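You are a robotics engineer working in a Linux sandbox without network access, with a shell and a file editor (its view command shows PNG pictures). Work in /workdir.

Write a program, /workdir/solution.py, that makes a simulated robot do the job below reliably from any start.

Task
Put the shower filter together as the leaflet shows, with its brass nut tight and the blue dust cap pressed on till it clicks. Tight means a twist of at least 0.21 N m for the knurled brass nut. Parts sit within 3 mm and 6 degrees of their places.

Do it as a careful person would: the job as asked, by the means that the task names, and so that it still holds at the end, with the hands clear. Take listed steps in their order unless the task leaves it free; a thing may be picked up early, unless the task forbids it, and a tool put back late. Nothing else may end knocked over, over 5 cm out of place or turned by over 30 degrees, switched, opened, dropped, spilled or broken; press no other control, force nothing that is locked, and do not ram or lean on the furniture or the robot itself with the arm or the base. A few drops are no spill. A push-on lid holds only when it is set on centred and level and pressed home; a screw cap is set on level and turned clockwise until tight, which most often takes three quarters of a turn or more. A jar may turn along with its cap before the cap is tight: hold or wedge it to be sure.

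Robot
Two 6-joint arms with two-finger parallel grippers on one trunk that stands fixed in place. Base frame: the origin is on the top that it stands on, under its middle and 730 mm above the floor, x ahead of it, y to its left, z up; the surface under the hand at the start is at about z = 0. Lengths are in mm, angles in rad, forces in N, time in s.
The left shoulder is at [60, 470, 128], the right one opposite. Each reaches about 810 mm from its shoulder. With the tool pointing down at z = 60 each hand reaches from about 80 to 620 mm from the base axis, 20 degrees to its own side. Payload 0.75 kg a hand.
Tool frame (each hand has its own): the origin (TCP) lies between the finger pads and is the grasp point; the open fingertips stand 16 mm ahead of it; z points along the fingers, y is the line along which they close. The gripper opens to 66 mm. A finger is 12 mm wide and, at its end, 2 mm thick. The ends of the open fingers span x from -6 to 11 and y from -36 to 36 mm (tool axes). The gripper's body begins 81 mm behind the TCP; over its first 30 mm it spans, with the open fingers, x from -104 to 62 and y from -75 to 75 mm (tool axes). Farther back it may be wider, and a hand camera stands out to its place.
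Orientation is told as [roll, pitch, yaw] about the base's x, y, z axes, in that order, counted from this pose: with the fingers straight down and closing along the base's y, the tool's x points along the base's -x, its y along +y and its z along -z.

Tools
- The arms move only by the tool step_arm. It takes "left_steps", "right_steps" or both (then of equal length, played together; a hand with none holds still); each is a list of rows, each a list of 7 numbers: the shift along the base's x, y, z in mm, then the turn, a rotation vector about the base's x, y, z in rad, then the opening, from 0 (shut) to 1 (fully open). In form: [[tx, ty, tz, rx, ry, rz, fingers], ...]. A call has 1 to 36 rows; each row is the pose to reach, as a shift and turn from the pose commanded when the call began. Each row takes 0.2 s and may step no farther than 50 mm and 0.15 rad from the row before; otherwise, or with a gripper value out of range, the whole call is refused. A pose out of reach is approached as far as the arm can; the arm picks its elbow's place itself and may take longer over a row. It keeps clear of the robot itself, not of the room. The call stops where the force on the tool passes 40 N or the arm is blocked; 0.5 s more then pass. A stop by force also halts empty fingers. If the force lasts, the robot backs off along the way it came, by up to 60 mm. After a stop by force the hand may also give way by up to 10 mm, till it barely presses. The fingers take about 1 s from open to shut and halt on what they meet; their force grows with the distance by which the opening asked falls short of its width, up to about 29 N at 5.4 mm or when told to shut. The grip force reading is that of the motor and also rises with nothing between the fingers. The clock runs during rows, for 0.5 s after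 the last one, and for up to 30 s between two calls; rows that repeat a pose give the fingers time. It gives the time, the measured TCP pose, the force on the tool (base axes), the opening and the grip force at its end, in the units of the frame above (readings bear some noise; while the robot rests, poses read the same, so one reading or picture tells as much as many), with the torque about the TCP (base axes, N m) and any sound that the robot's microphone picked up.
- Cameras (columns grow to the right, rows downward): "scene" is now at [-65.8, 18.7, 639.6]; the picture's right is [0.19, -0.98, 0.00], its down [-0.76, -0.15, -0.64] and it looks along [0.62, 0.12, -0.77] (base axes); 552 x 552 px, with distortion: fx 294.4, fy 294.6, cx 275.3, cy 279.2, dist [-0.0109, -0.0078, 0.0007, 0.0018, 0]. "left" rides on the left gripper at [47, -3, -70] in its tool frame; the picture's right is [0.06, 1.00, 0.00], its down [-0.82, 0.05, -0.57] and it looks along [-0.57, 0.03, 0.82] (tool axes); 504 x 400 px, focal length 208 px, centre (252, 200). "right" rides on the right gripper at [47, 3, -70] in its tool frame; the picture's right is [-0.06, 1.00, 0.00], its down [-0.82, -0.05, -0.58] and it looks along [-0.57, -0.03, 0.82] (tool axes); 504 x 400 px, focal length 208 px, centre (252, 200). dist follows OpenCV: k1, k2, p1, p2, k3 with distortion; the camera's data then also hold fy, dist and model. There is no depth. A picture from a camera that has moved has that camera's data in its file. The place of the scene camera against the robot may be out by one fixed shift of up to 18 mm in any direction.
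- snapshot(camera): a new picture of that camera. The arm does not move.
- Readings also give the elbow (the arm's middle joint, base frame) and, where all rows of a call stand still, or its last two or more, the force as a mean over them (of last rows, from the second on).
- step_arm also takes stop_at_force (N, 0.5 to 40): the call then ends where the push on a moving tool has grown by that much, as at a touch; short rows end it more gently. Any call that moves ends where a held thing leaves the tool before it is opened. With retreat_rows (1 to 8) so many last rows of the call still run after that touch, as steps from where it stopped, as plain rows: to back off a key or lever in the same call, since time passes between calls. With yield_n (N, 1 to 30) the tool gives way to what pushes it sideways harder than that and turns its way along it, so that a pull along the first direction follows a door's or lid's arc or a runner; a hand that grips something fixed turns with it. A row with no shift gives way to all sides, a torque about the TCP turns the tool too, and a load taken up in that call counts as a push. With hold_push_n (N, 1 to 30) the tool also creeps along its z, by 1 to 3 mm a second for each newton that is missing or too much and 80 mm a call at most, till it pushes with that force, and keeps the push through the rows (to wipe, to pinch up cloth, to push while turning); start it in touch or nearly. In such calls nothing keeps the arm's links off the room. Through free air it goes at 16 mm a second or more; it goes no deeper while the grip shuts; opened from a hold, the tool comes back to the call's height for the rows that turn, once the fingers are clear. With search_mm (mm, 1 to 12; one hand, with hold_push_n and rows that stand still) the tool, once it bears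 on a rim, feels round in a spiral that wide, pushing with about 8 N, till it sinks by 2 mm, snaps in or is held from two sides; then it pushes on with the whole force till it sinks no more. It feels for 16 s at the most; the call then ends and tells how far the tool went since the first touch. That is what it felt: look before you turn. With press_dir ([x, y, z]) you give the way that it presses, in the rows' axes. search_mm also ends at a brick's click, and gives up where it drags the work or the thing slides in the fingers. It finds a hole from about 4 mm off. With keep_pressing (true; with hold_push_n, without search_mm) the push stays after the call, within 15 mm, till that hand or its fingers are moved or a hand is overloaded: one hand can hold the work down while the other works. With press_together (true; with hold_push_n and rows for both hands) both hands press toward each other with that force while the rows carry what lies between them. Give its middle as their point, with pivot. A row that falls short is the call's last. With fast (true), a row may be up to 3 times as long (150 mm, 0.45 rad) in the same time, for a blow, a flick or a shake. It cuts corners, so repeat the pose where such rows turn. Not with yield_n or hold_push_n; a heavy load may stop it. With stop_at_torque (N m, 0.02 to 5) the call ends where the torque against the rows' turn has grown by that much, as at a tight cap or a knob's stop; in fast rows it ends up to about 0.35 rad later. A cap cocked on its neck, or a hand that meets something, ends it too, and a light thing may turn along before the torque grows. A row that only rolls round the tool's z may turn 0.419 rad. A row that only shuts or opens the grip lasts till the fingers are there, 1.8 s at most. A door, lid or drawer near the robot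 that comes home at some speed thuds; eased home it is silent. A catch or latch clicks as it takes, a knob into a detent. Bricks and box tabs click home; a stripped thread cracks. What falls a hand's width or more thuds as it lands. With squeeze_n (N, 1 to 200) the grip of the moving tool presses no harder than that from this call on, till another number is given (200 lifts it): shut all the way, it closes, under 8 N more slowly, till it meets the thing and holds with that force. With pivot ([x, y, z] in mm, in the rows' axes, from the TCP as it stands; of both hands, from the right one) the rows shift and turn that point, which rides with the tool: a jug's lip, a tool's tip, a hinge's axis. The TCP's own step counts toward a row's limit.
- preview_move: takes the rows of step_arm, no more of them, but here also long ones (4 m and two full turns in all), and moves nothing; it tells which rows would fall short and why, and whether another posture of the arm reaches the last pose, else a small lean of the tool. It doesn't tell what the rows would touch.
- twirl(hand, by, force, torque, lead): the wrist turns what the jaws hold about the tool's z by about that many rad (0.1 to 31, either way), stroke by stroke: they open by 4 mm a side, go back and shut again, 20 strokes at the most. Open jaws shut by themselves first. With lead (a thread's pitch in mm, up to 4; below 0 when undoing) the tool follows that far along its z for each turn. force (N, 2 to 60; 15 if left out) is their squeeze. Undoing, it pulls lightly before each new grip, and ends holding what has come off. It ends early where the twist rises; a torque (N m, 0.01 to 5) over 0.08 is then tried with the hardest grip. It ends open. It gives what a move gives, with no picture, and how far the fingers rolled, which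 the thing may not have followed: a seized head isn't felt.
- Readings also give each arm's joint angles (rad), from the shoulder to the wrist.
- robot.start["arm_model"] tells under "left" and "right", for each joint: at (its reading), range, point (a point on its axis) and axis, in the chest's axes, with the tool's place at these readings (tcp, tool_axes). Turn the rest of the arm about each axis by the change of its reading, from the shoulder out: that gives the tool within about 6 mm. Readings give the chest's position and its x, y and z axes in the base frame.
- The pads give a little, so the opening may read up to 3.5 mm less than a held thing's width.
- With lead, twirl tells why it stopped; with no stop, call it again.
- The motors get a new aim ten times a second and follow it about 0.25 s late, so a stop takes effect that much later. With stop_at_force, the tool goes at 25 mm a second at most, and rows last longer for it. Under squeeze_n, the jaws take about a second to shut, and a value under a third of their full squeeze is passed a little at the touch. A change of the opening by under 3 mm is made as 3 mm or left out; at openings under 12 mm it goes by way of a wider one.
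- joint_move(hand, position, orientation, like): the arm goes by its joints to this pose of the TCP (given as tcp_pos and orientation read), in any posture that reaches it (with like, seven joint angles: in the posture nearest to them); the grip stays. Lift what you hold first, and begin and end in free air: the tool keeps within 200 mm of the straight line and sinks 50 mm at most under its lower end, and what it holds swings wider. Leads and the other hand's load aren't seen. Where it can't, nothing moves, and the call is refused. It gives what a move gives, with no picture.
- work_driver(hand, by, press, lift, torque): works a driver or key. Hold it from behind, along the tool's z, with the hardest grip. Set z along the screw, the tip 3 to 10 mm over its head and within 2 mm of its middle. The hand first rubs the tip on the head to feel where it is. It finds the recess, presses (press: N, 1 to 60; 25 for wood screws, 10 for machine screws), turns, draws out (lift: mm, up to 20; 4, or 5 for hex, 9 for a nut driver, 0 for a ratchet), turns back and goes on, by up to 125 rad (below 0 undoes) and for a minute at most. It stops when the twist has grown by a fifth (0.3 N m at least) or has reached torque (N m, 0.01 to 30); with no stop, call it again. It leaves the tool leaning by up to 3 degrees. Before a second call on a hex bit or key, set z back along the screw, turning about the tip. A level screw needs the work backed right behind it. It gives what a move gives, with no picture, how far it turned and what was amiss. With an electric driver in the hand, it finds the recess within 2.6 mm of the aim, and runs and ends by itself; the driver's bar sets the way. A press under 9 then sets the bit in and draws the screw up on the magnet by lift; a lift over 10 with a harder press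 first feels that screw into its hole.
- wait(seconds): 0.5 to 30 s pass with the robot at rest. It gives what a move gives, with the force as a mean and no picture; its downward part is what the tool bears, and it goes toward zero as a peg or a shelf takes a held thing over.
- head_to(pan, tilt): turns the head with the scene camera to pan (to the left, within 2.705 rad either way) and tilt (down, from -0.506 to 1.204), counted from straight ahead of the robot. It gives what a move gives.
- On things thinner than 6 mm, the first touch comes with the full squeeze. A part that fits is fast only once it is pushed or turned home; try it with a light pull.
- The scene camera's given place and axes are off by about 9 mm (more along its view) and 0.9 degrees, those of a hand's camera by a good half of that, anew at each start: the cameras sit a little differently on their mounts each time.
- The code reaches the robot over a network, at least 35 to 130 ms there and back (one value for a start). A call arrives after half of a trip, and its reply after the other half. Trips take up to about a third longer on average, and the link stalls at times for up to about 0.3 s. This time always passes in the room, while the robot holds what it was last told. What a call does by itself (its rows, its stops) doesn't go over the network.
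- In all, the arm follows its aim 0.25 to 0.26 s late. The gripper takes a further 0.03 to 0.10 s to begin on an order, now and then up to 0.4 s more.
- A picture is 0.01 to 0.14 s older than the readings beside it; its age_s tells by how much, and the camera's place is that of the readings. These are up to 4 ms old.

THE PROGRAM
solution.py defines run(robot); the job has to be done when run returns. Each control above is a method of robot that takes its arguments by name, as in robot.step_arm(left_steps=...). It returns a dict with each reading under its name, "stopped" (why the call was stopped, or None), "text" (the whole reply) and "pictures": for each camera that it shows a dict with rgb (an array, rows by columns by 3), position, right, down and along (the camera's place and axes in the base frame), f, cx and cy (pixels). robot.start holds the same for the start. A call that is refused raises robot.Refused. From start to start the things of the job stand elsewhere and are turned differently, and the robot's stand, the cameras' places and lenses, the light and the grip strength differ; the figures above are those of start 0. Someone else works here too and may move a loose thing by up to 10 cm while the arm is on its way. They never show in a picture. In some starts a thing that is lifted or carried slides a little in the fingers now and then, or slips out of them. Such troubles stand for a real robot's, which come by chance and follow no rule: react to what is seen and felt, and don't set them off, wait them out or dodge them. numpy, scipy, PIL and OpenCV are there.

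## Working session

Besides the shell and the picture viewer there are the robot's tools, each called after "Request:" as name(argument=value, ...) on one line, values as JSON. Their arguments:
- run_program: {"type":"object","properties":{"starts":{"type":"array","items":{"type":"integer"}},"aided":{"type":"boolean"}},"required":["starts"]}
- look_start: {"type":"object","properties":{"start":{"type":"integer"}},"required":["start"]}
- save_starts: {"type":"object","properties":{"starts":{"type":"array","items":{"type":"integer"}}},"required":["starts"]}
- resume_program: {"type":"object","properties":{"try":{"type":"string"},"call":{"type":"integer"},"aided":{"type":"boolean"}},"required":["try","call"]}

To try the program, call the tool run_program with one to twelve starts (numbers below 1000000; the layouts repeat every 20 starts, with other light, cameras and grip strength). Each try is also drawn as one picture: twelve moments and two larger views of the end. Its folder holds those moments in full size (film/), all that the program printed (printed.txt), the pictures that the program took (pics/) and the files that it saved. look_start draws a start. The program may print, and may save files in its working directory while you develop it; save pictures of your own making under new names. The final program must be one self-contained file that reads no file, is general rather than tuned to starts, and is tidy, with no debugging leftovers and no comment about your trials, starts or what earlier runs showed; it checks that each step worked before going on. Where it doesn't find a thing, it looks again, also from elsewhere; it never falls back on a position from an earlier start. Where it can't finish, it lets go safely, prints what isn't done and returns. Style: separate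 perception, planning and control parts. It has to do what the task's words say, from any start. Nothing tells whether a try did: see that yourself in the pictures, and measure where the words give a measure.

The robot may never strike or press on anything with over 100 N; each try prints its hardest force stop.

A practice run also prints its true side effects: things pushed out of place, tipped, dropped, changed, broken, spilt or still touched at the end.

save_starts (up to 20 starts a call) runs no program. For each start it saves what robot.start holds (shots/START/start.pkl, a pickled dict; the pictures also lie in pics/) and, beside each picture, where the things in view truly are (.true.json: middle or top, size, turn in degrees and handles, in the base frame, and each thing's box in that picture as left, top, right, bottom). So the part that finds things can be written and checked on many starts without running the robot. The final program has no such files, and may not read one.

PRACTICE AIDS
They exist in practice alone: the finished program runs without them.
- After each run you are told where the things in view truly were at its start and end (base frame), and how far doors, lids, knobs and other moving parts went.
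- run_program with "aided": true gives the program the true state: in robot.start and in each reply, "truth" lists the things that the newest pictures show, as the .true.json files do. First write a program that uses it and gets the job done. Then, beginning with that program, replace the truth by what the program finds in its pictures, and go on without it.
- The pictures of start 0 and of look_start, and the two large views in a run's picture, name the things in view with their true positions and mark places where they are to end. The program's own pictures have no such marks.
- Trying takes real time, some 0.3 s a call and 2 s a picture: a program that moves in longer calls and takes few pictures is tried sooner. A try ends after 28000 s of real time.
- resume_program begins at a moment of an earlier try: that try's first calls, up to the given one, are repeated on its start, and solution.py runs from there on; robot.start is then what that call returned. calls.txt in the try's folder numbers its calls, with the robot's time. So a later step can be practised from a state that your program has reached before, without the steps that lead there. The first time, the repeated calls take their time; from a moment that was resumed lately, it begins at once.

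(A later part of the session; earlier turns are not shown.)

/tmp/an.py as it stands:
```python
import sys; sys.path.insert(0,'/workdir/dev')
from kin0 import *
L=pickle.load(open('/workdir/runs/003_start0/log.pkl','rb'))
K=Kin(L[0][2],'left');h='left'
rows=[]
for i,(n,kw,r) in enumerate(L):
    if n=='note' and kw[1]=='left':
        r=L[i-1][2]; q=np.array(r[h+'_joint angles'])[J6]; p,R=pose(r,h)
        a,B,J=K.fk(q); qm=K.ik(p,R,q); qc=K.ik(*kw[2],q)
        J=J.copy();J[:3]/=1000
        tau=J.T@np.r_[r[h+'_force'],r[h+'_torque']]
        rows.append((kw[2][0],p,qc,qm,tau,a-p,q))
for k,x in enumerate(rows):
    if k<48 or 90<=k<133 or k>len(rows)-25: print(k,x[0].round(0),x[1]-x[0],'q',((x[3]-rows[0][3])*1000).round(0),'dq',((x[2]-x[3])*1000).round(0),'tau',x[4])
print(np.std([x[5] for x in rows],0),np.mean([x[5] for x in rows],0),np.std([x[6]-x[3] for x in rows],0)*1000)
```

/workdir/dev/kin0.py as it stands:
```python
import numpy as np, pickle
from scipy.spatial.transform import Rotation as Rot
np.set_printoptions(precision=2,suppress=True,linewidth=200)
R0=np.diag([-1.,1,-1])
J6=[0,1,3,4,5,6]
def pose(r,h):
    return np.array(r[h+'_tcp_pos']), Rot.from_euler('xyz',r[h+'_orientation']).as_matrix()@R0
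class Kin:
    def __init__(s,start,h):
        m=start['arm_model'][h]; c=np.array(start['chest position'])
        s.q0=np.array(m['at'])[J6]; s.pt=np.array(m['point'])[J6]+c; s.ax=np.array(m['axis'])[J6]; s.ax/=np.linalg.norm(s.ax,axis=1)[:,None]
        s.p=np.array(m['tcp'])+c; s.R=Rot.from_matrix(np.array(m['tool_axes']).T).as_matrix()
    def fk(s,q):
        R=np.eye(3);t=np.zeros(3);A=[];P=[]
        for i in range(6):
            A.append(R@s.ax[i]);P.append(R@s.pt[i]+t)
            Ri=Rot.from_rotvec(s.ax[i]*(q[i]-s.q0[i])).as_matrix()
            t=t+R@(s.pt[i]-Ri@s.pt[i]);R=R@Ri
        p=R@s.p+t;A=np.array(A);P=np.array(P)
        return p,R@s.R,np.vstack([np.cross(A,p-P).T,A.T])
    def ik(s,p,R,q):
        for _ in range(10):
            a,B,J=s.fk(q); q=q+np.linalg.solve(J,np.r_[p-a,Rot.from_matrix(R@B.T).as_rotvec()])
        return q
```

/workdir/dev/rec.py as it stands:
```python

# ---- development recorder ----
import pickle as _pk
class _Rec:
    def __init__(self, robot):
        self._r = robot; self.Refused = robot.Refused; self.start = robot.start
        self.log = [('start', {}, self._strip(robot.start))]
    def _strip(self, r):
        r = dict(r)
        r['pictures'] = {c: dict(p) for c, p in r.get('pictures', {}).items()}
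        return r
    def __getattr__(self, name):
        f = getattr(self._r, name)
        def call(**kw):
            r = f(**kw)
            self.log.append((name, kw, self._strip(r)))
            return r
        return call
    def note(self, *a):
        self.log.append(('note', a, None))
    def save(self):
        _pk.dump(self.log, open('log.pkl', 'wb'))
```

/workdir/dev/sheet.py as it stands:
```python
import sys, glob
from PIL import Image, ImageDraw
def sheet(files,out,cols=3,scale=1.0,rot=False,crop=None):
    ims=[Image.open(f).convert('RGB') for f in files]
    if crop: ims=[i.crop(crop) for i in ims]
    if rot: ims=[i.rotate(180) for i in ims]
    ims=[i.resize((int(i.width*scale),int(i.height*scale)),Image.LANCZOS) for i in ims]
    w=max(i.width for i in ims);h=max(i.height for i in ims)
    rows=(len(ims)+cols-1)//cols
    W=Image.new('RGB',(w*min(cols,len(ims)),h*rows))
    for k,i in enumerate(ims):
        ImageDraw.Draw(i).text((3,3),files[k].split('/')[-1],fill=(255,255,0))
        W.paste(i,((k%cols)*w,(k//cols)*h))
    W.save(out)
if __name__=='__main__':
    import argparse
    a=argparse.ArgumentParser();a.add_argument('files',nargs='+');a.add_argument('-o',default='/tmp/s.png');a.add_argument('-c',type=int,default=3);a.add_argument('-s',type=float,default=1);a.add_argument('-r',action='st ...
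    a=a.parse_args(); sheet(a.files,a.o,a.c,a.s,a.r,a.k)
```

```bash
cd /workdir; sed -i 's/if k<48 or 90<=k<133 or k>len(rows)-25/if 186<=k<216 or (133<k<186 and k%4==0)/' /tmp/an.py; sed -i "s/,'tau',x\[4\])/)/" /tmp/an.py; python3 /tmp/an.py; python3 - <<'E'
import pickle
L=pickle.load(open('/workdir/runs/003_start0/log.pkl','rb'))
import re,collections
c=collections.Counter()
for n,kw,r in L:
    if r:
        for l in r['text'].split('\n'): c[l.split(':')[0]]+=1
print(c)
E
```

```text
136 [277. 132. 230.] [ 0.  -1.2 -5.7] q [ 10.  25. -13.  -1.   4.  59.] dq [ -5. -15.   1.   8.  -4.  -2.]
140 [277. 132. 230.] [ 0.1 -1.3 -5. ] q [ 10.  25. -14.  -0.   4.  29.] dq [ -5. -14.   3.   7.  -4.  -6.]
144 [277. 132. 230.] [ 0.2 -1.2 -4.9] q [ 10.  25. -15.  -1.   5. -39.] dq [ -5. -15.   4.   8.  -5.  -8.]
148 [277. 132. 230.] [ 0.2 -1.1 -4.7] q [ 10.  24. -14.  -1.   4. -32.] dq [ -5. -14.   3.   8.  -4.   2.]
152 [277. 132. 230.] [-0.6 -1.7 -4.7] q [  9.  25. -15.   5.   5.   5.] dq [-12.  -8.  -5.  16.   7.  -6.]
156 [277. 132. 230.] [-0.9  0.5  0.5] q [-13.  29. -38.  46.  38. -10.] dq [-3.  2. -1.  4. -3. -3.]
160 [277. 132. 230.] [ 1.6 -2.  -7.9] q [ 13.  29. -11. -11.  -4.   9.] dq [ -1. -26.   8.   4.  -7.   3.]
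164 [277. 132. 230.] [ 1.  -1.7 -9.9] q [ 36.   9.  25. -56. -45.  32.] dq [ -2. -24.  -1.   3.  -1.   2.]
168 [277. 132. 230.] [-2.   0.5 -1.7] q [16.  7. -2. -7. -4. 15.] dq [-10.   3. -10.  14.   4. -10.]
172 [277. 132. 230.] [-0.7  1.   1.6] q [ 22.  32. -45. -28.  48.  18.] dq [-3. 10. -8.  7.  6. -1.]
176 [277. 132. 230.] [ 0.3 -2.1 -5.5] q [ 17.  42. -36. -14.  29.  19.] dq [ -8. -22.  10.  11. -11.  -9.]
180 [277. 132. 230.] [ 1.4 -2.5 -9.3] q [ -3.  12.  18.  25. -42.   0.] dq [ -6. -32.  12.  11. -13.  -9.]
184 [277. 132. 230.] [ 0.8  0.4 -7. ] q [ -4.  -2.  28.  20. -44.  -1.] dq [ -1.  -9. -12.   6.   8.  -2.]
186 [277. 132. 230.] [-0.3  1.6  0.5] q [ 8.  3. -3. -2. -4.  8.] dq [-3.  7. -8.  9.  4. -2.]
187 [288. 114. 193.] [-0.16  2.12  0.42] q [  13.  206. -160.  -12.  128. -159.] dq [  1.  11. -15.   3.   9.  -4.]
188 [277. 132. 230.] [  1.7  -2.8 -10.4] q [ 10.  44. -22.  -3.   9.   1.] dq [ -5. -33.  10.  10.  -9.   4.]
189 [286. 150. 233.] [ 1.87 -2.26 -8.49] q [-123.  -63.  111.  173. -111.   29.] dq [ -9. -30.  13.  19. -11.  -6.]
190 [277. 132. 230.] [-0.5  1.6  1. ] q [ 5.  4. -7.  5.  0. 14.] dq [ 0.  6. -5.  2. -0. -9.]
191 [306.  95. 248.] [-1.19  0.21  0.33] q [ -36.  271. -452.   88.  268. -125.] dq [ -5.   9. -12.   8.   9.  -6.]
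192 [277. 132. 230.] [ 2.5 -3.5 -6.8] q [  7.  45. -35.   3.  18.  -0.] dq [ -2. -34.  24.   4. -18.   6.]
193 [261. 126. 192.] [0.42 0.29 7.73] q [ 45.  46.  41.   8. -22. -80.] dq [ -5.   9.  14.  13. -13. -13.]
194 [277. 132. 230.] [ -1.   -3.1 -12.8] q [ 16.  42. -11.  -2.   4.   5.] dq [-11. -31.  -1.   9.  -4.   1.]
195 [286. 123. 270.] [-1.63  0.41  1.12] q [ -10.  128. -312.   32.  253.  154.] dq [-9.  7. -6. 14.  3.  3.]
196 [277. 132. 230.] [ 2.  -2.7 -8.7] q [  8.  39. -22.  -1.   7.  17.] dq [ -3. -29.  10.   8.  -7. -12.]
197 [292. 123. 201.] [-0.58 -1.71 -0.21] q [ -22.   36.   53.   32. -138.   48.] dq [-11.  -7.  10.  16.  -7.  -7.]
198 [277. 132. 230.] [  2.2  -1.6 -13.2] q [ 7. 37. -4. -2. -7. 14.] dq [ -2. -27.  -8.   9.   7.  -9.]
199 [276. 163. 265.] [ 2.33 -4.36 -6.82] q [-59. -69.  -1.  51.  52. -99.] dq [-10. -26.  10.  15.  -0. -11.]
200 [277. 132. 230.] [-1.   4.4  1.8] q [ 5.  0. -4.  0.  9.  3.] dq [ 1. 10. -7.  7. -9.  2.]
201 [285. 119. 221.] [-1.14  2.87  0.57] q [  59.   54.  -41. -105.   -8.  187.] dq [ -3.   9. -11.   8.  -1.   4.]
202 [277. 132. 230.] [  1.2  -3.9 -10.1] q [ 13.  36. -12.  -4.  -7.  15.] dq [ -8. -25.   0.  11.   7. -10.]
203 [244. 159. 253.] [ 3.88 -5.51 -6.37] q [ -58. -119.  110.  191.   -8. -128.] dq [ -9. -31.  18.  16.   1.  -9.]
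204 [277. 132. 230.] [-1.6  2.   1.1] q [ 6. -2.  1.  6. -6.  7.] dq [ -1.  13. -13.   1.   6.  -1.]
205 [264. 104. 226.] [ 1.91 -1.92 -9.43] q [  81.  -25.   87.  -25. -214.  181.] dq [ -1. -30.  10.   6. -11.  -3.]
206 [277. 132. 230.] [-1.7  0.8  0.5] q [ 13.  -2.   3.  -4. -12.  13.] dq [ -8.  12. -14.  11.  12.  -7.]
207 [269. 108. 197.] [-0.76  1.72  2.54] q [ 95.  78.  -1. -85. -53. 126.] dq [-1.  6.  0.  3. -8.  1.]
208 [277. 132. 230.] [  0.1  -2.7 -12.7] q [ 17.  33.  -0. -10. -12.  17.] dq [-12. -23. -12.  17.  12. -11.]
209 [253. 167. 219.] [ 2.84 -3.57 -7.61] q [  40.  -12.   89.  -54.   83. -100.] dq [  0. -27.   9.   2.   2.  -4.]
210 [277. 132. 230.] [-3.6  3.3  0.9] q [16.  1. -2. -8.  9.  5.] dq [-10.  10. -10.  15.  -9.   0.]
211 [269. 432. 265.] [ 2.2  -4.24  1.51] q [-597. -522.  461. -215.  201. -690.] dq [ -8. -10.  14.  -7.  -2.  -2.]
212 [406. 234. 283.] [0.19 1.18 0.16] q [-345.  184. -432. -116.  343. -389.] dq [ 1.  6. -9.  4.  7.  3.]
213 [262. 344. 280.] [ 3.04 -2.39  0.72] q [-242. -525.  412. -230.  104.  -43.] dq [  1. -18.  17.   1.  -7.   5.]
214 [400. 437. 231.] [-0.8  -0.57  1.67] q [-820.    8.   20. -132.  280. -687.] dq [ 0.  7. -2. -4.  2.  4.]
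215 [190. 439. 292.] [3.63 0.85 3.3 ] q [-972. -865.  561.  149.  257. -754.] dq [  8. -11.  16.  -1.  -0.   4.]
[0.24 0.22 0.31] [-0.21  0.    0.13] [0.71 0.86 1.05 0.7  0.96 0.83]
Counter({'time': 253, 'left_tcp_pos': 253, 'left_orientation': 253, 'left_force': 253, 'left_torque': 253, 'left_finger_gap': 253, 'left_grasp_force': 253, 'left_joint angles': 253, 'left_elbow': 253, 'right_tcp_pos': 253, 'right_orientation': 253, 'right_force': 253, 'right_torque': 253, 'right_finger_gap': 253, 'right_grasp_force': 253, 'right_joint angles': 253, 'right_elbow': 253, 'chest position': 253, 'chest axes': 253, 'head pan, tilt': 253, "left joints allow a turn about the tool's z of": 248, 'left_mean force': 38, 'right_mean force': 38, 'taken': 12, "right joints allow a turn about the tool's z of": 1, 'left hand out of reach, approached as far as the arm can': 1})
```

```bash
cd /workdir
mkdir -p src; cat > dev/ctl0.py <<'E'
import itertools
import numpy as np
from scipy.spatial.transform import Rotation as Rot
np.set_printoptions(precision=2,suppress=True,linewidth=200)
DOWN=np.diag([-1.,1,-1])
J6=[0,1,3,4,5,6]
def rotm(w): return Rot.from_rotvec(w).as_matrix()
def rotv(R): return Rot.from_matrix(R).as_rotvec()
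def ori(yaw=0,pitch=0,roll=0): return Rot.from_euler('xyz',[roll,pitch,yaw],degrees=True).as_matrix()@DOWN
def pose(r,h):
    return np.array(r[h+'_tcp_pos']), Rot.from_euler('xyz',r[h+'_orientation']).as_matrix()@DOWN
class Kin:
    def __init__(s,start,h):
        m=start['arm_model'][h]; c=np.array(start['chest position'])
        s.q0=np.array(m['at'])[J6]; s.pt=np.array(m['point'])[J6]+c; s.ax=np.array(m['axis'])[J6]; s.ax/=np.linalg.norm(s.ax,axis=1)[:,None]
        s.p=np.array(m['tcp'])+c; s.R=Rot.from_matrix(np.array(m['tool_axes']).T).as_matrix()
    def fk(s,q):
        R=np.eye(3);t=np.zeros(3);A=[];P=[]
        Rs=rotm(s.ax*(q-s.q0)[:,None])
        for i in range(6):
            A.append(R@s.ax[i]);P.append(R@s.pt[i]+t)
            t=t+R@(s.pt[i]-Rs[i]@s.pt[i]);R=R@Rs[i]
        p=R@s.p+t;A=np.array(A);P=np.array(P)
        s.P=P
        return p,R@s.R,np.vstack([np.cross(A,p-P).T,A.T])
    def ik(s,p,R,q):
        for _ in range(10):
            a,B,J=s.fk(q); d=np.linalg.solve(J,np.r_[p-a,rotv(R@B.T)]); q=q+d
            if abs(d).max()<1e-5: break
        return q
class Arm:
    def __init__(s,robot,h):
        s.robot=robot;s.h=h;s.k=Kin(robot.start,h);s.q=s.k.q0.copy();s.read(robot.start);s.cmd=(s.p,s.R);s.g=1.
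        s.half=np.array([4,20,11,5,7,5])*1e-3
        s.P=np.array([np.diag([(x*.7)**2,(x*.3)**2]) for x in s.half])
    def read(s,r):
        s.r=r;s.p,s.R=pose(r,s.h);s.q=s.k.ik(s.p,s.R,np.array(r[s.h+'_joint angles'])[J6])
    def play(s,qs,**kw):
        rows=[]
        for q in qs:
            p,R,_=s.k.fk(q); rows.append([float(x) for x in (*(p-s.cmd[0]),*rotv(R@s.cmd[1].T),s.g)])
        r=s.robot.step_arm(**{s.h+'_steps':rows},**kw); s.cmd=(p,R); s.read(r); return r
    def follow(s,path,hold=1):
        q0=s.q; qs=[]; sg=np.zeros(6); last=q0
        for i,q in enumerate(path):
            d=q-last; sg=np.where(abs(d)>3e-4,np.sign(d),sg)
            if i==0: qs.append(q0+sg*s.half*.8)
            qs.append(q+sg*s.half); last=q
        qs+=[qs[-1]]*hold+[path[-1]]
        r=s.play(qs)
        miss=path[-1]-s.q; trav=abs(path[-1]-q0)
        s.robot.note('move',s.h,q0,path[-1],sg,s.half.copy(),s.q)
        b=np.zeros(6)
        for i in range(6):
            s.P[i,0,0]+=(0.02*trav.max())**2*(s.half[i]/.02)**2+ (3e-4)**2
            if sg[i]:
                H=np.array([1,sg[i]]);K=s.P[i]@H/(H@s.P[i]@H+.002**2)
                b[i]=K[0]*miss[i]; s.half[i]+=K[1]*miss[i]; s.P[i]-=np.outer(K,H@s.P[i])
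        p,R,_=s.k.fk(path[-1]-b); s.cmd=(p,R)
        return r
    def line(s,p,R,v=30,hold=1):
        d=np.array(p,float)-s.p; w=rotv(R@s.R.T); n=int(max(np.linalg.norm(d)/v,np.linalg.norm(w)/0.11))+1
        q=s.q;path=[]
        for i in range(n):
            q=s.k.ik(s.p+d*(i+1)/n,rotm(w*(i+1)/n)@s.R,q);path.append(q)
        for i in range(0,n,30): r=s.follow(path[i:i+30],hold)
        return r
    def fine(s,p,R,tol=(.3,.3,1.5,.012,.012,.03)):
        W=1/np.array(tol); noise=np.array([1.5,2.5,2.5,1.5,1.5,1.5])*1e-3
        for it in range(8):
            e=np.r_[p-s.p,rotv(R@s.R.T)]*W
            if e@e<2: return it
            J=s.k.fk(s.q)[2]*W[:,None]; best=None
            for m in itertools.product([0,1],repeat=6):
                m=np.array(m,bool)
                if not m.any(): continue
                d=np.zeros(6); d[m]=np.linalg.lstsq(J[:,m],e,rcond=None)[0]
                c=np.sum((e-J@d)**2)+np.sum((J[:,m]*noise[m])**2)
                if best is None or c<best[0]: best=(c,d)
            s.follow([s.q+best[1]])
        return 8
E
cat > dev/exp3.py <<'E'
def run(robot):
    robot=_Rec(robot)
    try: main(robot)
    finally: robot.save()
def main(robot):
    T={t['name']:t for t in robot.start['truth']}
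    B=np.array([*T['filter base']['centre'][:2],0.])
    rng=np.random.default_rng(1)
    A={h:Arm(robot,h) for h in('left','right')}
    A['left'].line([230,350,280],ori()); A['right'].line([230,-350,280],ori())
    robot.snapshot(camera='scene')
    for h,sg in(('left',1),('right',-1)):
        a=A[h]
        for g in (.75,.5,.25,0,1):
            a.g=g; a.play([a.q]*5); robot.snapshot(camera=h)
        its=[]
        for k in range(5):
            p=B+[rng.uniform(-20,20),rng.uniform(-20,20),rng.uniform(210,240)];R=ori(-sg*rng.uniform(-30,100))
            a.line(p,R); its.append(a.fine(p,R)); robot.snapshot(camera=h)
        print(h,its,a.half*1000)
        for k in range(12):
            p=np.array([rng.uniform(170,380),sg*rng.uniform(100,430),rng.uniform(190,260)]);R=ori(rng.uniform(-70,70)-sg*20,rng.uniform(-20,20),rng.uniform(-20,20))
            a.line(p,R); robot.snapshot(camera=h)
        d=B[:2]-[60,470*sg]; az=np.degrees(np.arctan2(d[1],d[0])); u=np.r_[d/np.linalg.norm(d),0]
        a.line(B-u*80+[0,0,260],ori(az))
        for pit,back,z in ((-20,60,200),(-40,45,170),(-55,40,160),(-50,60,110),(-40,70,70)):
            a.line(B-u*back+[0,0,z],ori(az,pit)); robot.snapshot(camera=h)
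        a.line(B-u*80+[0,0,260],ori(az))
        a.line([230,350*sg,280],ori())
E
cat dev/ctl0.py dev/exp3.py dev/rec.py > solution.py
```

```text
(no output)
```

Request:
run_program(starts=[1,14], aided=true)

```text
start 1: the program crashed; ended at 50 s after 37 calls; force stops 0; side effects: none; picture: runs/004_start1/film.png
truly, at the start (base frame, mm): filter base middle [335.0, 15.0, 83.0], turned -131.0 degrees; sieve disc middle [343.0, 330.0, 13.0], turned -118.0 degrees; white felt cartridge middle [271.0, 177.0, 12.0], turned 13.0 degrees; black carbon cartridge middle [253.0, 369.0, 20.0], turned 173.0 degrees; orange mineral cartridge middle [398.0, 214.0, 20.0], turned 94.0 degrees; clear filter sleeve middle [333.0, -162.0, 55.0], turned 140.0 degrees; chrome filter top middle [430.0, -118.0, 14.0], turned 159.0 degrees; knurled brass nut middle [454.0, -213.0, 6.0], turned 124.0 degrees; blue dust cap middle [217.0, -249.0, 8.0], turned -94.0 degrees; housing board middle [335.0, -230.0, 4.0], turned -90.0 degrees; cartridge board middle [323.0, 298.0, 4.0], turned -96.0 degrees; shower filter leaflet middle [592.0, 74.0, 133.0], turned -90.0 degrees
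truly, at the end (base frame, mm): filter base middle [335.0, 15.0, 83.0], turned -131.0 degrees; sieve disc middle [343.0, 330.0, 13.0], turned -118.0 degrees; white felt cartridge middle [271.0, 177.0, 12.0], turned 13.0 degrees; black carbon cartridge middle [253.0, 369.0, 20.0], turned 173.0 degrees; orange mineral cartridge middle [398.0, 214.0, 20.0], turned 94.0 degrees; clear filter sleeve middle [333.0, -162.0, 55.0], turned 140.0 degrees; chrome filter top middle [430.0, -118.0, 14.0], turned 159.0 degrees; knurled brass nut middle [454.0, -213.0, 6.0], turned 124.0 degrees; blue dust cap middle [217.0, -249.0, 8.0], turned -94.0 degrees; shower filter leaflet middle [592.0, 74.0, 133.0], turned -90.0 degrees; housing board middle [335.0, -230.0, 4.0], turned -90.0 degrees; cartridge board middle [323.0, 298.0, 4.0], turned -96.0 degrees
Traceback (most recent call last):
  File "solution.py", line 84, in run
    try: main(robot)
         ~~~~^^^^^^^
  File "solution.py", line 100, in main
    a.line(p,R); its.append(a.fine(p,R)); robot.snapshot(camera=h)
                            ~~~~~~^^^^^
  File "solution.py", line 80, in fine
    s.follow([s.q+best[1]])
    ~~~~~~~~^^^^^^^^^^^^^^^
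  File "solution.py", line 50, in follow
    r=s.play(qs)
  File "solution.py", line 42, in play
    r=s.robot.step_arm(**{s.h+'_steps':rows},**kw); s.cmd=(p,R); s.read(r); return r
  File "solution.py", line 125, in call
    r = f(**kw)
Refused: row 2 steps farther than a row can; nothing moved

start 14: the program crashed; ended at 138 s after 99 calls; force stops 0; side effects: none; picture: runs/004_start14/film.png
truly, at the start (base frame, mm): filter base middle [266.0, 47.0, 83.0], turned -63.0 degrees; sieve disc middle [334.0, 383.0, 13.0], turned -159.0 degrees; white felt cartridge middle [262.0, 224.0, 12.0], turned -28.0 degrees; black carbon cartridge middle [252.0, 410.0, 20.0], turned 62.0 degrees; orange mineral cartridge middle [165.0, 237.0, 12.0], turned 111.0 degrees; clear filter sleeve middle [306.0, -274.0, 55.0], turned 153.0 degrees; chrome filter top middle [340.0, -135.0, 18.0], turned -47.0 degrees; knurled brass nut middle [260.0, -135.0, 14.0], turned 162.0 degrees; blue dust cap middle [209.0, -201.0, 16.0], turned 90.0 degrees; housing board middle [283.0, -195.0, 4.0], turned -86.0 degrees; shower filter leaflet middle [548.0, 13.0, 133.0], turned -96.0 degrees; cartridge board middle [283.0, 389.0, 4.0], turned -109.0 degrees
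truly, at the end (base frame, mm): filter base middle [266.0, 47.0, 83.0], turned -63.0 degrees; white felt cartridge middle [262.0, 224.0, 12.0], turned -28.0 degrees; black carbon cartridge middle [252.0, 410.0, 20.0], turned 62.0 degrees; orange mineral cartridge middle [165.0, 237.0, 12.0], turned 111.0 degrees; clear filter sleeve middle [306.0, -274.0, 55.0], turned 153.0 degrees; chrome filter top middle [340.0, -135.0, 18.0], turned -47.0 degrees; knurled brass nut middle [260.0, -135.0, 14.0], turned 162.0 degrees; blue dust cap middle [209.0, -201.0, 16.0], turned 90.0 degrees; cartridge board middle [283.0, 389.0, 4.0], turned -109.0 degrees; housing board middle [283.0, -195.0, 4.0], turned -86.0 degrees; shower filter leaflet middle [548.0, 13.0, 133.0], turned -96.0 degrees
left [8, 8, 8, 8, 8] [ 3.63 19.71  8.92  3.51  3.25  2.7 ]
Traceback (most recent call last):
  File "solution.py", line 84, in run
    try: main(robot)
         ~~~~^^^^^^^
  File "solution.py", line 109, in main
    a.line(B-u*80+[0,0,260],ori(az))
    ~~~~~~^^^^^^^^^^^^^^^^^^^^^^^^^^
  File "solution.py", line 66, in line
    for i in range(0,n,30): r=s.follow(path[i:i+30],hold)
                              ~~~~~~~~^^^^^^^^^^^^^^^^^^^
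  File "solution.py", line 50, in follow
    r=s.play(qs)
  File "solution.py", line 42, in play
    r=s.robot.step_arm(**{s.h+'_steps':rows},**kw); s.cmd=(p,R); s.read(r); return r
  File "solution.py", line 125, in call
    r = f(**kw)
Refused: row 1 steps farther than a row can; nothing moved
```

```bash
cd /workdir; cat > /tmp/an.py <<'E'
import sys; sys.path.insert(0,'/workdir/dev')
from ctl0 import *
import pickle
np.set_printoptions(precision=0)
for run,lo,hi in (('004_start1',0,100),('004_start14',14,48),('004_start14',95,100)):
  L=pickle.load(open(f'/workdir/runs/{run}/log.pkl','rb'))
  k=0
  for i,(n,kw,r) in enumerate(L):
    if n!='note': k+=1
    if n=='note' and kw[0]=='move' and lo<=k<hi:
        _,h,q0,qt,sg,half,q=kw
        t=L[i-1][2]['text'].split('\n')
        print(k,h[0],'want',(qt-q0)*1000,'miss',(qt-q)*1000,[l for l in t if ':' not in l or 'stop' in l])
E
python3 /tmp/an.py
```

```text
2 l want [-282. -769.  839.    1.  -81. -282.] miss [ -1.  13.  20.  -8. -23.  -5.] []
3 r want [-300. -824.  760.   -1.   51. -297.] miss [  4.   5.  13.  -4. -11.   1.] []
15 l want [  403.  1137. -1192.    -4.    74. -1231.] miss [  9. -37.  27.  -9. -14.  11.] []
16 l want [  0. -28.  11.  14.   0.  12.] miss [ -0. -20.   1.  -2.  -5.  -4.] []
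17 l want [  0. -19.   0.  -3.  -5.  -4.] miss [ 2.  6. -6.  1.  5.  4.] []
18 l want [0. 4. 0. 5. 0. 0.] miss [ 1.  1. -9.  3.  2.  1.] []
19 l want [ 0.  0. -6.  5.  0.  3.] miss [-0.  1. -5.  2.  1. -4.] []
20 l want [ 0.  0. -3.  0.  0. -5.] miss [ 0.  0. -4.  1. -1.  1.] []
21 l want [ 0.  0.  0.  3. -3.  2.] miss [ 0.  1. -3. -1.  0. -0.] []
22 l want [ 0.  0. -3.  0.  0.  0.] miss [ 0.  0. -8. -1.  6.  2.] []
23 l want [ 0. -5.  0. -2.  0.  2.] miss [ 0. 10. -7.  3.  4. -2.] []
25 l want [  45.  228. -486.  -25.  265. 1259.] miss [-10.  58. -72.  37.  17. 113.] []
26 l want [   0.  400. -762.    0.  358.   93.] miss [   -0.   678. -1439.   -11.   730.     6.] []
27 l want [   0.  174. -427.    0.  228.   24.] miss [  -7.   77. -149.   -6.  212.   -9.] []
28 l want [ -18.  171. -339.   21.  308.  -11.] miss [-2. -4. 24. -7. 11.  4.] []
29 l want [   0.  298. -580.  -12.  314.   12.] miss [   -1.   459. -1013.    -0.   508.    -8.] []
30 l want [   0.  125. -343.   -4.  172.  -13.] miss [ -2.  47. -60.  -1.  37.   2.] []
31 l want [   0.  173. -309.   -7.  160.    3.] miss [  -0.  121. -246.   -1.  127.   -6.] []
32 l want [   0.  172. -350.   -2.  180.  -10.] miss [  -2.  166. -373.   -0.  191.   -6.] []
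33 l want [   0.  143. -326.   -6.  167.   -8.] miss [  -0.  131. -301.   -3.  156.   -2.] []
35 l want [  -7.  -57.  114.   17.  -72. -290.] miss [  3.   7. -55.  -9.  33.   0.] []
36 l want [   0.  274. -595.    0.  306.    4.] miss [   0.  244. -463.   -6.  233.    3.] []
37 l want [   0.  411. -796.   -4.  399.    6.] miss [   -1.   535. -1214.    -4.   608.     7.] []
15 l want [  506.   826.  -687.    -8.  -127. -1122.] miss [  8. -19.   4.  -7. -11.   2.] []
16 l want [  0. -17.   0.  12.  -6.  -2.] miss [ 1. -5.  1. -9.  5.  5.] []
17 l want [ 0. -5.  0. -6.  6.  0.] miss [ 1. -4. -1. -3.  1.  1.] []
18 l want [ 0. -5.  0.  0.  0.  2.] miss [-0.  3. -0.  0.  4. -3.] []
19 l want [ 0.  4.  0. -2.  5. -5.] miss [-0. -4.  1.  3. -2.  2.] []
20 l want [ 0. -3.  0.  3.  0.  4.] miss [ 1. -0. -1. -5.  0. -3.] []
21 l want [ 0.  0.  0. -3.  0. -4.] miss [-0. -0.  1.  2. -0.  3.] []
22 l want [0. 0. 0. 0. 0. 3.] miss [ 0.  1. -1. -1.  2. -1.] []
23 l want [ 0.  0.  0.  0.  0. -2.] miss [ 0. -1.  2. -0. -1. -2.] []
25 l want [  46.   73. -182.  -22.  106. 1266.] miss [-14. -27.  44.  31. -39.  -5.] []
26 l want [-14. -28.  45.  31. -39.  -4.] miss [ -1.  -2. -11.  10.   6.   0.] []
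27 l want [ 0. -8.  0.  8. -5.  0.] miss [ 0. -4.  4.  3. -4. -1.] []
28 l want [0. 0. 0. 3. 0. 0.] miss [ 0.  0.  0.  3. -1.  0.] []
29 l want [0. 0. 0. 3. 0. 0.] miss [ 1.  1. -0.  2.  1.  1.] []
30 l want [0. 0. 0. 4. 0. 0.] miss [-1.  0.  1.  5. -0. -1.] []
31 l want [0. 0. 0. 2. 0. 0.] miss [ 1.  1.  1.  1. -0.  0.] []
32 l want [0. 0. 0. 2. 0. 0.] miss [ 0. -0.  1.  2. -1.  0.] []
33 l want [0. 0. 0. 3. 2. 0.] miss [ 0.  0. -0.  3.  1.  0.] []
35 l want [  -4.   93. -142.    3.   55. -298.] miss [ 8.  8. -4. -8. -0.  4.] []
36 l want [ 0.  6.  0. 12. -4.  0.] miss [ 1.  2. -5. -9.  1. -1.] []
37 l want [ 0.  0.  0. -8. -4.  0.] miss [ 1. -0. -0. -3. -0.  2.] []
38 l want [0. 0. 0. 0. 0. 1.] miss [-0. -0. -0.  0.  1.  1.] []
39 l want [0. 0. 0. 0. 0. 1.] miss [ 0. -0.  0. -0. -0.  1.] []
40 l want [0. 0. 0. 0. 0. 1.] miss [-0. -0.  0. -0. -0.  1.] []
41 l want [0. 0. 0. 0. 0. 1.] miss [ 1.  0. -1. -2.  1.  1.] []
42 l want [0. 0. 0. 0. 0. 1.] miss [ 1. -0. -0. -5.  0. -3.] []
43 l want [ 0.  0.  0. -3.  0. -3.] miss [ 0.  0.  0. -3.  0. -3.] []
45 l want [   0. -150.  283.  -31. -129.  183.] miss [ 1. -9.  8.  3. -4.  2.] []
46 l want [ 0. -4.  0.  5.  5.  0.] miss [-0.  3. -2. -1.  1. -1.] []
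47 l want [ 0.  0.  0.  0. -2.  0.] miss [ 0.  1. -3. -2.  1. -0.] []
96 l want [  1.  50.  93.  -2. -67.   7.] miss [  -1.    1.   -7.  442.   -1. -433.] []
98 l want [   -1.    85.   -37. -5879.   120.  5888.] miss [    1.     5.    -3. -6254.     2.  6236.] []
```

```bash
cd /workdir; cat > /tmp/an.py <<'E'
import sys; sys.path.insert(0,'/workdir/dev')
from ctl0 import *
import pickle
np.set_printoptions(precision=0)
L=pickle.load(open(f'/workdir/runs/004_start14/log.pkl','rb'))
S=L[0][2]; K=Kin(S,'left'); h='left'
print(S['left_orientation'],S['left_tcp_pos'],S['arm_model']['left']['tool_axes'])
p,R=pose(S,h); R=DOWN.copy(); k=0
for i,(n,kw,r) in enumerate(L[1:],1):
    if n!='note': k+=1
    if n=='step_arm' and 'left_steps' in kw:
        row=np.array(kw['left_steps'][-1]); p=p+row[:3]; R=rotm(row[3:6])@R
        q=np.array(r['left_joint angles'])[J6]; pm,Rm=pose(r,h); qm=K.ik(pm,Rm,q); qc=K.ik(p,R,q)
        if L[i+1][0]=='note':
            _,h,q0,qt,sg,half,_=L[i+1][1]
            if abs(qt-q0).max()>.03: print(k,'q',qm*1000,'fkerr',(q-qm)*1000,'sg',sg,'cmd-q',(qc-qm)*1000,'cart',np.round(p-pm),rotv(R@Rm.T)*1000)
E
python3 /tmp/an.py
```

```text
[0.009, 0.007, 0.0] [310.7, 170.7, 231.2] [[-1.0, -0.0005, 0.0068], [-0.0005, 1.0, 0.0087], [-0.0068, 0.0087, -0.9999]]
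1 q [ 613. -489. 1848.    8. 1776.  612.] fkerr [-0. -1. -0.  1. -1. -1.] sg [-1. -1.  1.  1.  1. -1.] cmd-q [ -2.   1.  14.  -4. -18.  -1.] cart [ 2. -0. -4.] [ 1. -5.  2.]
14 q [1091.  357. 1153.    6. 1658. -532.] fkerr [-0. -1.  1. -1. -0.  0.] sg [ 1.  1. -1. -1.  1. -1.] cmd-q [  4. -19.  16.  -4. -27.  -1.] cart [-1. -1.  4.] [-24. -17.  -4.]
24 q [1149.  442.  923.  -31. 1798.  735.] fkerr [-1. -2.  4. -0. -2.  0.] sg [ 1.  1. -1. -1.  1.  1.] cmd-q [ -3. -24.  23.   1. -21.  -2.] cart [0. 2. 4.] [-21.  -8.  -0.]
25 q [1136.  417.  980.  -10. 1753.  730.] fkerr [ 0.  0. -1. -0. -1.  1.] sg [-1. -1.  1.  1. -1. -1.] cmd-q [ -2. -25.  10.   2. -10.  -1.] cart [-0.  2.  9.] [-23.  -9.   1.]
34 q [1123.  496.  834.    9. 1808.  429.] fkerr [-1. -0.  2.  0. -0. -0.] sg [-1.  1. -1.  1.  1. -1.] cmd-q [  3. -19.  15.  -2. -16.   2.] cart [-2.  0.  5.] [-17. -10.  -1.]
44 q [1119.  359. 1115.   -3. 1673.  612.] fkerr [-0. -3.  2. -0. -1.  1.] sg [ 0. -1.  1. -1. -1.  1.] cmd-q [  1. -25.  19.   0. -15.   2.] cart [-2.  2.  6.] [-19.  -9.   1.]
54 q [1154.  392. 1070.   -7. 1686. 1082.] fkerr [ 0. -1.  2.  0. -2. -0.] sg [ 1.  1. -1.  1.  1.  1.] cmd-q [ -0. -19.  11.  -1. -13.  -2.] cart [0. 1. 5.] [-19.  -9.  -1.]
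64 q [ 653.  197. 1359.  296. 1773. 1489.] fkerr [-0. -0. -1. -1.  0.  0.] sg [-1. -1.  1.  1.  1.  1.] cmd-q [ -2. -13.  11.   6. -16.  -5.] cart [-0. -0.  2.] [-17. -11.   2.]
66 q [ 914. -177. 1871.  -35. 1178. 1722.] fkerr [ 1. -1. -0.  0. -0.  1.] sg [ 1. -1.  1. -1. -1.  1.] cmd-q [ -3.  -8.  13.   4. -16.  -2.] cart [-0.  0. -1.] [-11.  -4.   1.]
68 q [ 682. -374. 1957. -319. 1506. 1365.] fkerr [-1. -1. -0.  1.  0. -2.] sg [-1. -1.  1. -1.  1. -1.] cmd-q [ -8.   3.  10.   4. -17.  -0.] cart [ 2.  0. -4.] [-5. -0.  3.]
70 q [1000.   56. 1512.   74. 1430. 1514.] fkerr [-0.  0. -1. -1. -1.  1.] sg [ 1.  1. -1.  1. -1.  1.] cmd-q [ -4. -10.   3.   6. -13.  -5.] cart [ 1. -1.  3.] [-19.  -6.  -0.]
72 q [ 793.    5. 1599. -311. 1614. 1079.] fkerr [ 1. -0. -0. -0. -0.  1.] sg [-1. -1.  1. -1.  1. -1.] cmd-q [ -6.  -8.   8.   1. -13.   3.] cart [1. 1. 0.] [-10.  -8.   5.]
74 q [ 347. -506. 2160.   94. 1134.  680.] fkerr [ 0. -2.  1.  0. -0.  1.] sg [-1. -1.  1.  1. -1. -1.] cmd-q [ -3.   2.  12.   3. -18.  -6.] cart [ 1.  0. -4.] [-2. -4. -1.]
76 q [  33. -210. 1783.  383. 1585. -404.] fkerr [-0.  1. -1.  1.  0. -1.] sg [-1.  1. -1.  1.  1. -1.] cmd-q [  7. -14.  14.  -7. -24.  -7.] cart [-0. -1. -1.] [  6. -25.  -5.]
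78 q [ 514. -420. 1925.  -20. 1408. -372.] fkerr [-1. -1. -0.  1.  0. -2.] sg [ 1. -1.  1. -1. -1.  1.] cmd-q [  4.   0.  13.  -8. -21.   6.] cart [ 2. -0. -4.] [  2. -10.   2.]
80 q [ 186.  -47. 1756.   -4. 1724. -209.] fkerr [-1. -0. -0. -1. -0.  1.] sg [-1.  1. -1. -1.  1.  1.] cmd-q [  7. -10.  10.  -5. -17.   9.] cart [ 0. -1. -1.] [  4. -18.   0.]
82 q [ 906.  492.  892.  228. 2049. 1621.] fkerr [ 0.  0.  2.  1. -0. -1.] sg [ 1.  1. -1.  1.  1.  1.] cmd-q [ -3. -18.  17.   4. -17.  -6.] cart [-0.  1.  3.] [-19.  -7.   0.]
84 q [ 740.  302. 1168.  262. 2005. -207.] fkerr [-2. -2.  1.  2. -1. -1.] sg [-1. -1.  1.  1.  1. -1.] cmd-q [ -1. -22.  17.  -8. -18. -11.] cart [-0.  2.  3.] [-13. -21.  -3.]
86 q [ 738.  321. 1203.  217. 1769.  -19.] fkerr [ 0.  0.  0. -1.  1.  0.] sg [ 1.  1.  1. -1. -1.  1.] cmd-q [  1. -22.  16.  -6. -19.  -5.] cart [-0.  1.  4.] [-14. -22.  -1.]
88 q [1119.  115. 1321.   -3. 1708.   -2.] fkerr [-0. -0. -0.  0.  1. -1.] sg [ 1. -1.  1. -1. -1.  1.] cmd-q [  1. -21.  13.  -5. -15.  -3.] cart [-0.  2.  4.] [-19. -14.  -4.]
89 q [1118.  -60. 1766.    0. 1079.   -2.] fkerr [-1.  1.  0.  2.  0. -1.] sg [-1. -1.  1.  1. -1.  1.] cmd-q [  3.  -7.  10.  -9. -16.   3.] cart [ 1. -0.  0.] [ -9. -13.  -1.]
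91 q [1119. -142. 2091.   -3.  496.    0.] fkerr [ 0. -1. -0.  3.  0. -2.] sg [ 0. -1.  1. -1. -1.  1.] cmd-q [  2.   2.   2. -17. -17.  13.] cart [ 2. -2.  1.] [-10. -12.   2.]
93 q [1117. -152. 2283.   39.   63.  -45.] fkerr [  0.  -0.   0. -27.  -2.  28.] sg [-1.  1.  1. -1. -1.  1.] cmd-q [   4.    3.    2. -305.  -29.  308.] cart [ 2. -2.  3.] [-21. -14.   7.]
95 q [1119. -103. 2382. -405.   -4.  395.] fkerr [   2.   -0.   -0.  400.    1. -398.] sg [ 1.  1.  1.  1. -1.  1.] cmd-q [    2.     3.    -4.  3873.    34. -3867.] cart [ 3. -4.  4.] [-23. -14.  10.]
97 q [1117.  -23. 2349.  -30.  115.   47.] fkerr [ 0.  0.  0.  2.  2. -2.] sg [-1.  1. -1. -1.  1.  1.] cmd-q [  5.   5.  -4. -87. -20.  90.] cart [ 2. -4.  2.] [-15. -12.   3.]
```

```bash
cd /workdir
python3 - <<'E'
s=open('/workdir/dev/ctl0.py').read()
s=s.replace("s.cmd=(s.p,s.R);s.g=1.","s.cmd=(s.p,DOWN);s.g=1.;s.b=np.zeros(6)")
s=s.replace("p,R,_=s.k.fk(q); rows","p,R,_=s.k.fk(q+s.b); rows")
s=s.replace("        p,R,_=s.k.fk(path[-1]-b); s.cmd=(p,R)\n","        s.b+=b\n")
s=s.replace("if e@e<2: return it","if e@e<2 or (it>2 and e@e<4): return it").replace("tol=(.3,.3,1.5,.012,.012,.03)","tol=(.4,.4,1.5,.015,.015,.04)")
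s=s.replace("    def fine(","""    def ok(s,p,R):
        d=np.array(p,float)-s.p; w=rotv(R@s.R.T); q=s.q
        for i in range(12):
            q=s.k.ik(s.p+d*(i+1)/12,rotm(w*(i+1)/12)@s.R,q)
            if not(.45<q[2]<2.9 and .35<q[4]<2.1 and abs(q[5])<2.9 and abs(q[3])<2.5 and np.linalg.norm(s.k.fk(q)[0]-s.p-d*(i+1)/12)<1): return False
        return True
    def fine(""")
open('/workdir/dev/ctl0.py','w').write(s)
E
cat > dev/exp3.py <<'E'
def run(robot):
    robot=_Rec(robot)
    try: main(robot)
    finally: robot.save()
def main(robot):
    T={t['name']:t for t in robot.start['truth']}
    B=np.array([*T['filter base']['centre'][:2],0.])
    rng=np.random.default_rng(1)
    A={h:Arm(robot,h) for h in('left','right')}
    A['left'].line([230,350,280],ori()); A['right'].line([230,-350,280],ori())
    robot.snapshot(camera='scene')
    for h,sg in(('left',1),('right',-1)):
        a=A[h]
        for g in (.75,.5,.25,0,1):
            a.g=g; a.play([a.q]*5); robot.snapshot(camera=h)
        d=B[:2]-[60,470*sg]; az=np.degrees(np.arctan2(d[1],d[0])); u=np.r_[d/np.linalg.norm(d),0]
        its=[]
        for k in range(200):
            p=B+[rng.uniform(-20,20),rng.uniform(-20,20),rng.uniform(200,240)];R=ori(az+rng.uniform(-60,60),rng.uniform(-35,0))
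            if not a.ok(p,R): continue
            a.line(p,R); its.append(a.fine(p,R)); robot.snapshot(camera=h)
            if len(its)==6: break
        print(h,its,a.half*1000,a.b*1000)
        a.line(B-u*80+[0,0,250],ori(az,-25))
        for pit,back,z in ((-20,60,200),(-40,35,170),(-40,50,120),(-35,60,80)):
            if a.ok(B-u*back+[0,0,z],ori(az,pit)): a.line(B-u*back+[0,0,z],ori(az,pit)); robot.snapshot(camera=h)
        a.line(B-u*80+[0,0,250],ori(az,-25))
        n=0
        while n<14:
            p=np.array([rng.uniform(170,380),sg*rng.uniform(130,430),rng.uniform(160,240)]);R=ori(rng.uniform(-80,80)-sg*20,rng.uniform(-25,15),rng.uniform(-20,20))
            if not a.ok(p,R): continue
            n+=1;a.line(p,R); robot.snapshot(camera=h)
        a.line([230,350*sg,280],ori())
E
cat dev/ctl0.py dev/exp3.py dev/rec.py > solution.py
```

```text
(no output)
```

Request:
run_program(starts=[3,15], aided=true)

```text
start 3: the program ran to its end; ended at 212 s after 141 calls; force stops 0; side effects: none; picture: runs/005_start3/film.png
truly, at the start (base frame, mm): filter base middle [145.0, 7.0, 83.0], turned 121.0 degrees; sieve disc middle [216.0, 204.0, 13.0], turned 106.0 degrees; white felt cartridge middle [141.0, 208.0, 20.0], turned -32.0 degrees; black carbon cartridge middle [151.0, 330.0, 20.0], turned 68.0 degrees; orange mineral cartridge middle [338.0, 260.0, 18.0], turned -97.0 degrees; clear filter sleeve middle [343.0, -380.0, 51.0], turned 19.0 degrees; chrome filter top middle [310.0, -165.0, 14.0], turned 32.0 degrees; knurled brass nut middle [112.0, -181.0, 6.0], turned 19.0 degrees; blue dust cap middle [183.0, -410.0, 8.0], turned 24.0 degrees; shower filter leaflet middle [491.0, -9.0, 133.0], turned -97.0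 degrees; housing board middle [235.0, -280.0, 4.0], turned -90.0 degrees; cartridge board middle [235.0, 240.0, 4.0], turned -90.0 degrees
truly, at the end (base frame, mm): filter base middle [145.0, 7.0, 83.0], turned 121.0 degrees; sieve disc middle [216.0, 204.0, 13.0], turned 106.0 degrees; white felt cartridge middle [141.0, 208.0, 20.0], turned -32.0 degrees; black carbon cartridge middle [151.0, 330.0, 20.0], turned 68.0 degrees; orange mineral cartridge middle [338.0, 260.0, 18.0], turned -97.0 degrees; clear filter sleeve middle [343.0, -380.0, 51.0], turned 19.0 degrees; chrome filter top middle [310.0, -165.0, 14.0], turned 32.0 degrees; knurled brass nut middle [112.0, -181.0, 6.0], turned 19.0 degrees; blue dust cap middle [183.0, -410.0, 8.0], turned 24.0 degrees; housing board middle [235.0, -280.0, 4.0], turned -90.0 degrees; cartridge board middle [235.0, 240.0, 4.0], turned -90.0 degrees
left [2, 1, 1, 3, 2, 4] [ 3.36 21.8  13.82  2.74  3.84  3.91] [  2.75 -24.14  23.37 -10.8  -35.48   2.08]
right [3, 1, 1, 1, 2, 3] [ 3.97 19.64 11.06  4.09  4.35  3.64] [ -1.56 -10.81   2.48  -9.85 -15.34  12.39]

start 15: the program ran to its end; ended at 228 s after 158 calls; force stops 0; side effects: none; picture: runs/005_start15/film.png
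truly, at the start (base frame, mm): filter base middle [250.0, -16.0, 83.0], turned -101.0 degrees; sieve disc middle [393.0, 352.0, 13.0], turned 15.0 degrees; white felt cartridge middle [354.0, 235.0, 19.0], turned 33.0 degrees; black carbon cartridge middle [263.0, 448.0, 12.0], turned -56.0 degrees; orange mineral cartridge middle [449.0, 266.0, 19.0], turned -106.0 degrees; clear filter sleeve middle [354.0, -290.0, 55.0], turned -37.0 degrees; chrome filter top middle [270.0, -157.0, 18.0], turned 5.0 degrees; knurled brass nut middle [422.0, -61.0, 6.0], turned -40.0 degrees; blue dust cap middle [154.0, -277.0, 8.0], turned 165.0 degrees; housing board middle [338.0, -205.0, 4.0], turned -97.0 degrees; cartridge board middle [340.0, 334.0, 4.0], turned -83.0 degrees; shower filter leaflet middle [607.0, 15.0, 133.0], turned -90.0 degrees
truly, at the end (base frame, mm): filter base middle [250.0, -16.0, 83.0], turned -101.0 degrees; sieve disc middle [393.0, 352.0, 13.0], turned 15.0 degrees; white felt cartridge middle [354.0, 235.0, 19.0], turned 33.0 degrees; black carbon cartridge middle [263.0, 448.0, 12.0], turned -56.0 degrees; orange mineral cartridge middle [449.0, 266.0, 19.0], turned -106.0 degrees; clear filter sleeve middle [354.0, -290.0, 55.0], turned -37.0 degrees; chrome filter top middle [270.0, -157.0, 18.0], turned 5.0 degrees; knurled brass nut middle [422.0, -61.0, 6.0], turned -40.0 degrees; blue dust cap middle [154.0, -277.0, 8.0], turned 165.0 degrees; cartridge board middle [340.0, 334.0, 4.0], turned -83.0 degrees; housing board middle [338.0, -205.0, 4.0], turned -97.0 degrees
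left [3, 2, 2, 3, 3, 3] [ 3.13 21.11 10.04  2.18  4.46  3.96] [ -1.75 -19.37  12.35  -4.78 -16.36   3.32]
right [8, 2, 3, 3, 3, 4] [ 4.11 22.62  9.24  3.92  3.02  5.46] [  4.08 -21.88  14.39  -8.93 -27.17   3.42]
```

```bash
cd /workdir; ls runs/005_start3/pics/*left.png | wc -l; python3 dev/sheet.py $(ls runs/005_start3/pics/*left.png | sed -n '2,16p') -c 4 -s 0.8 -o /tmp/a.png
```

```text
28
```

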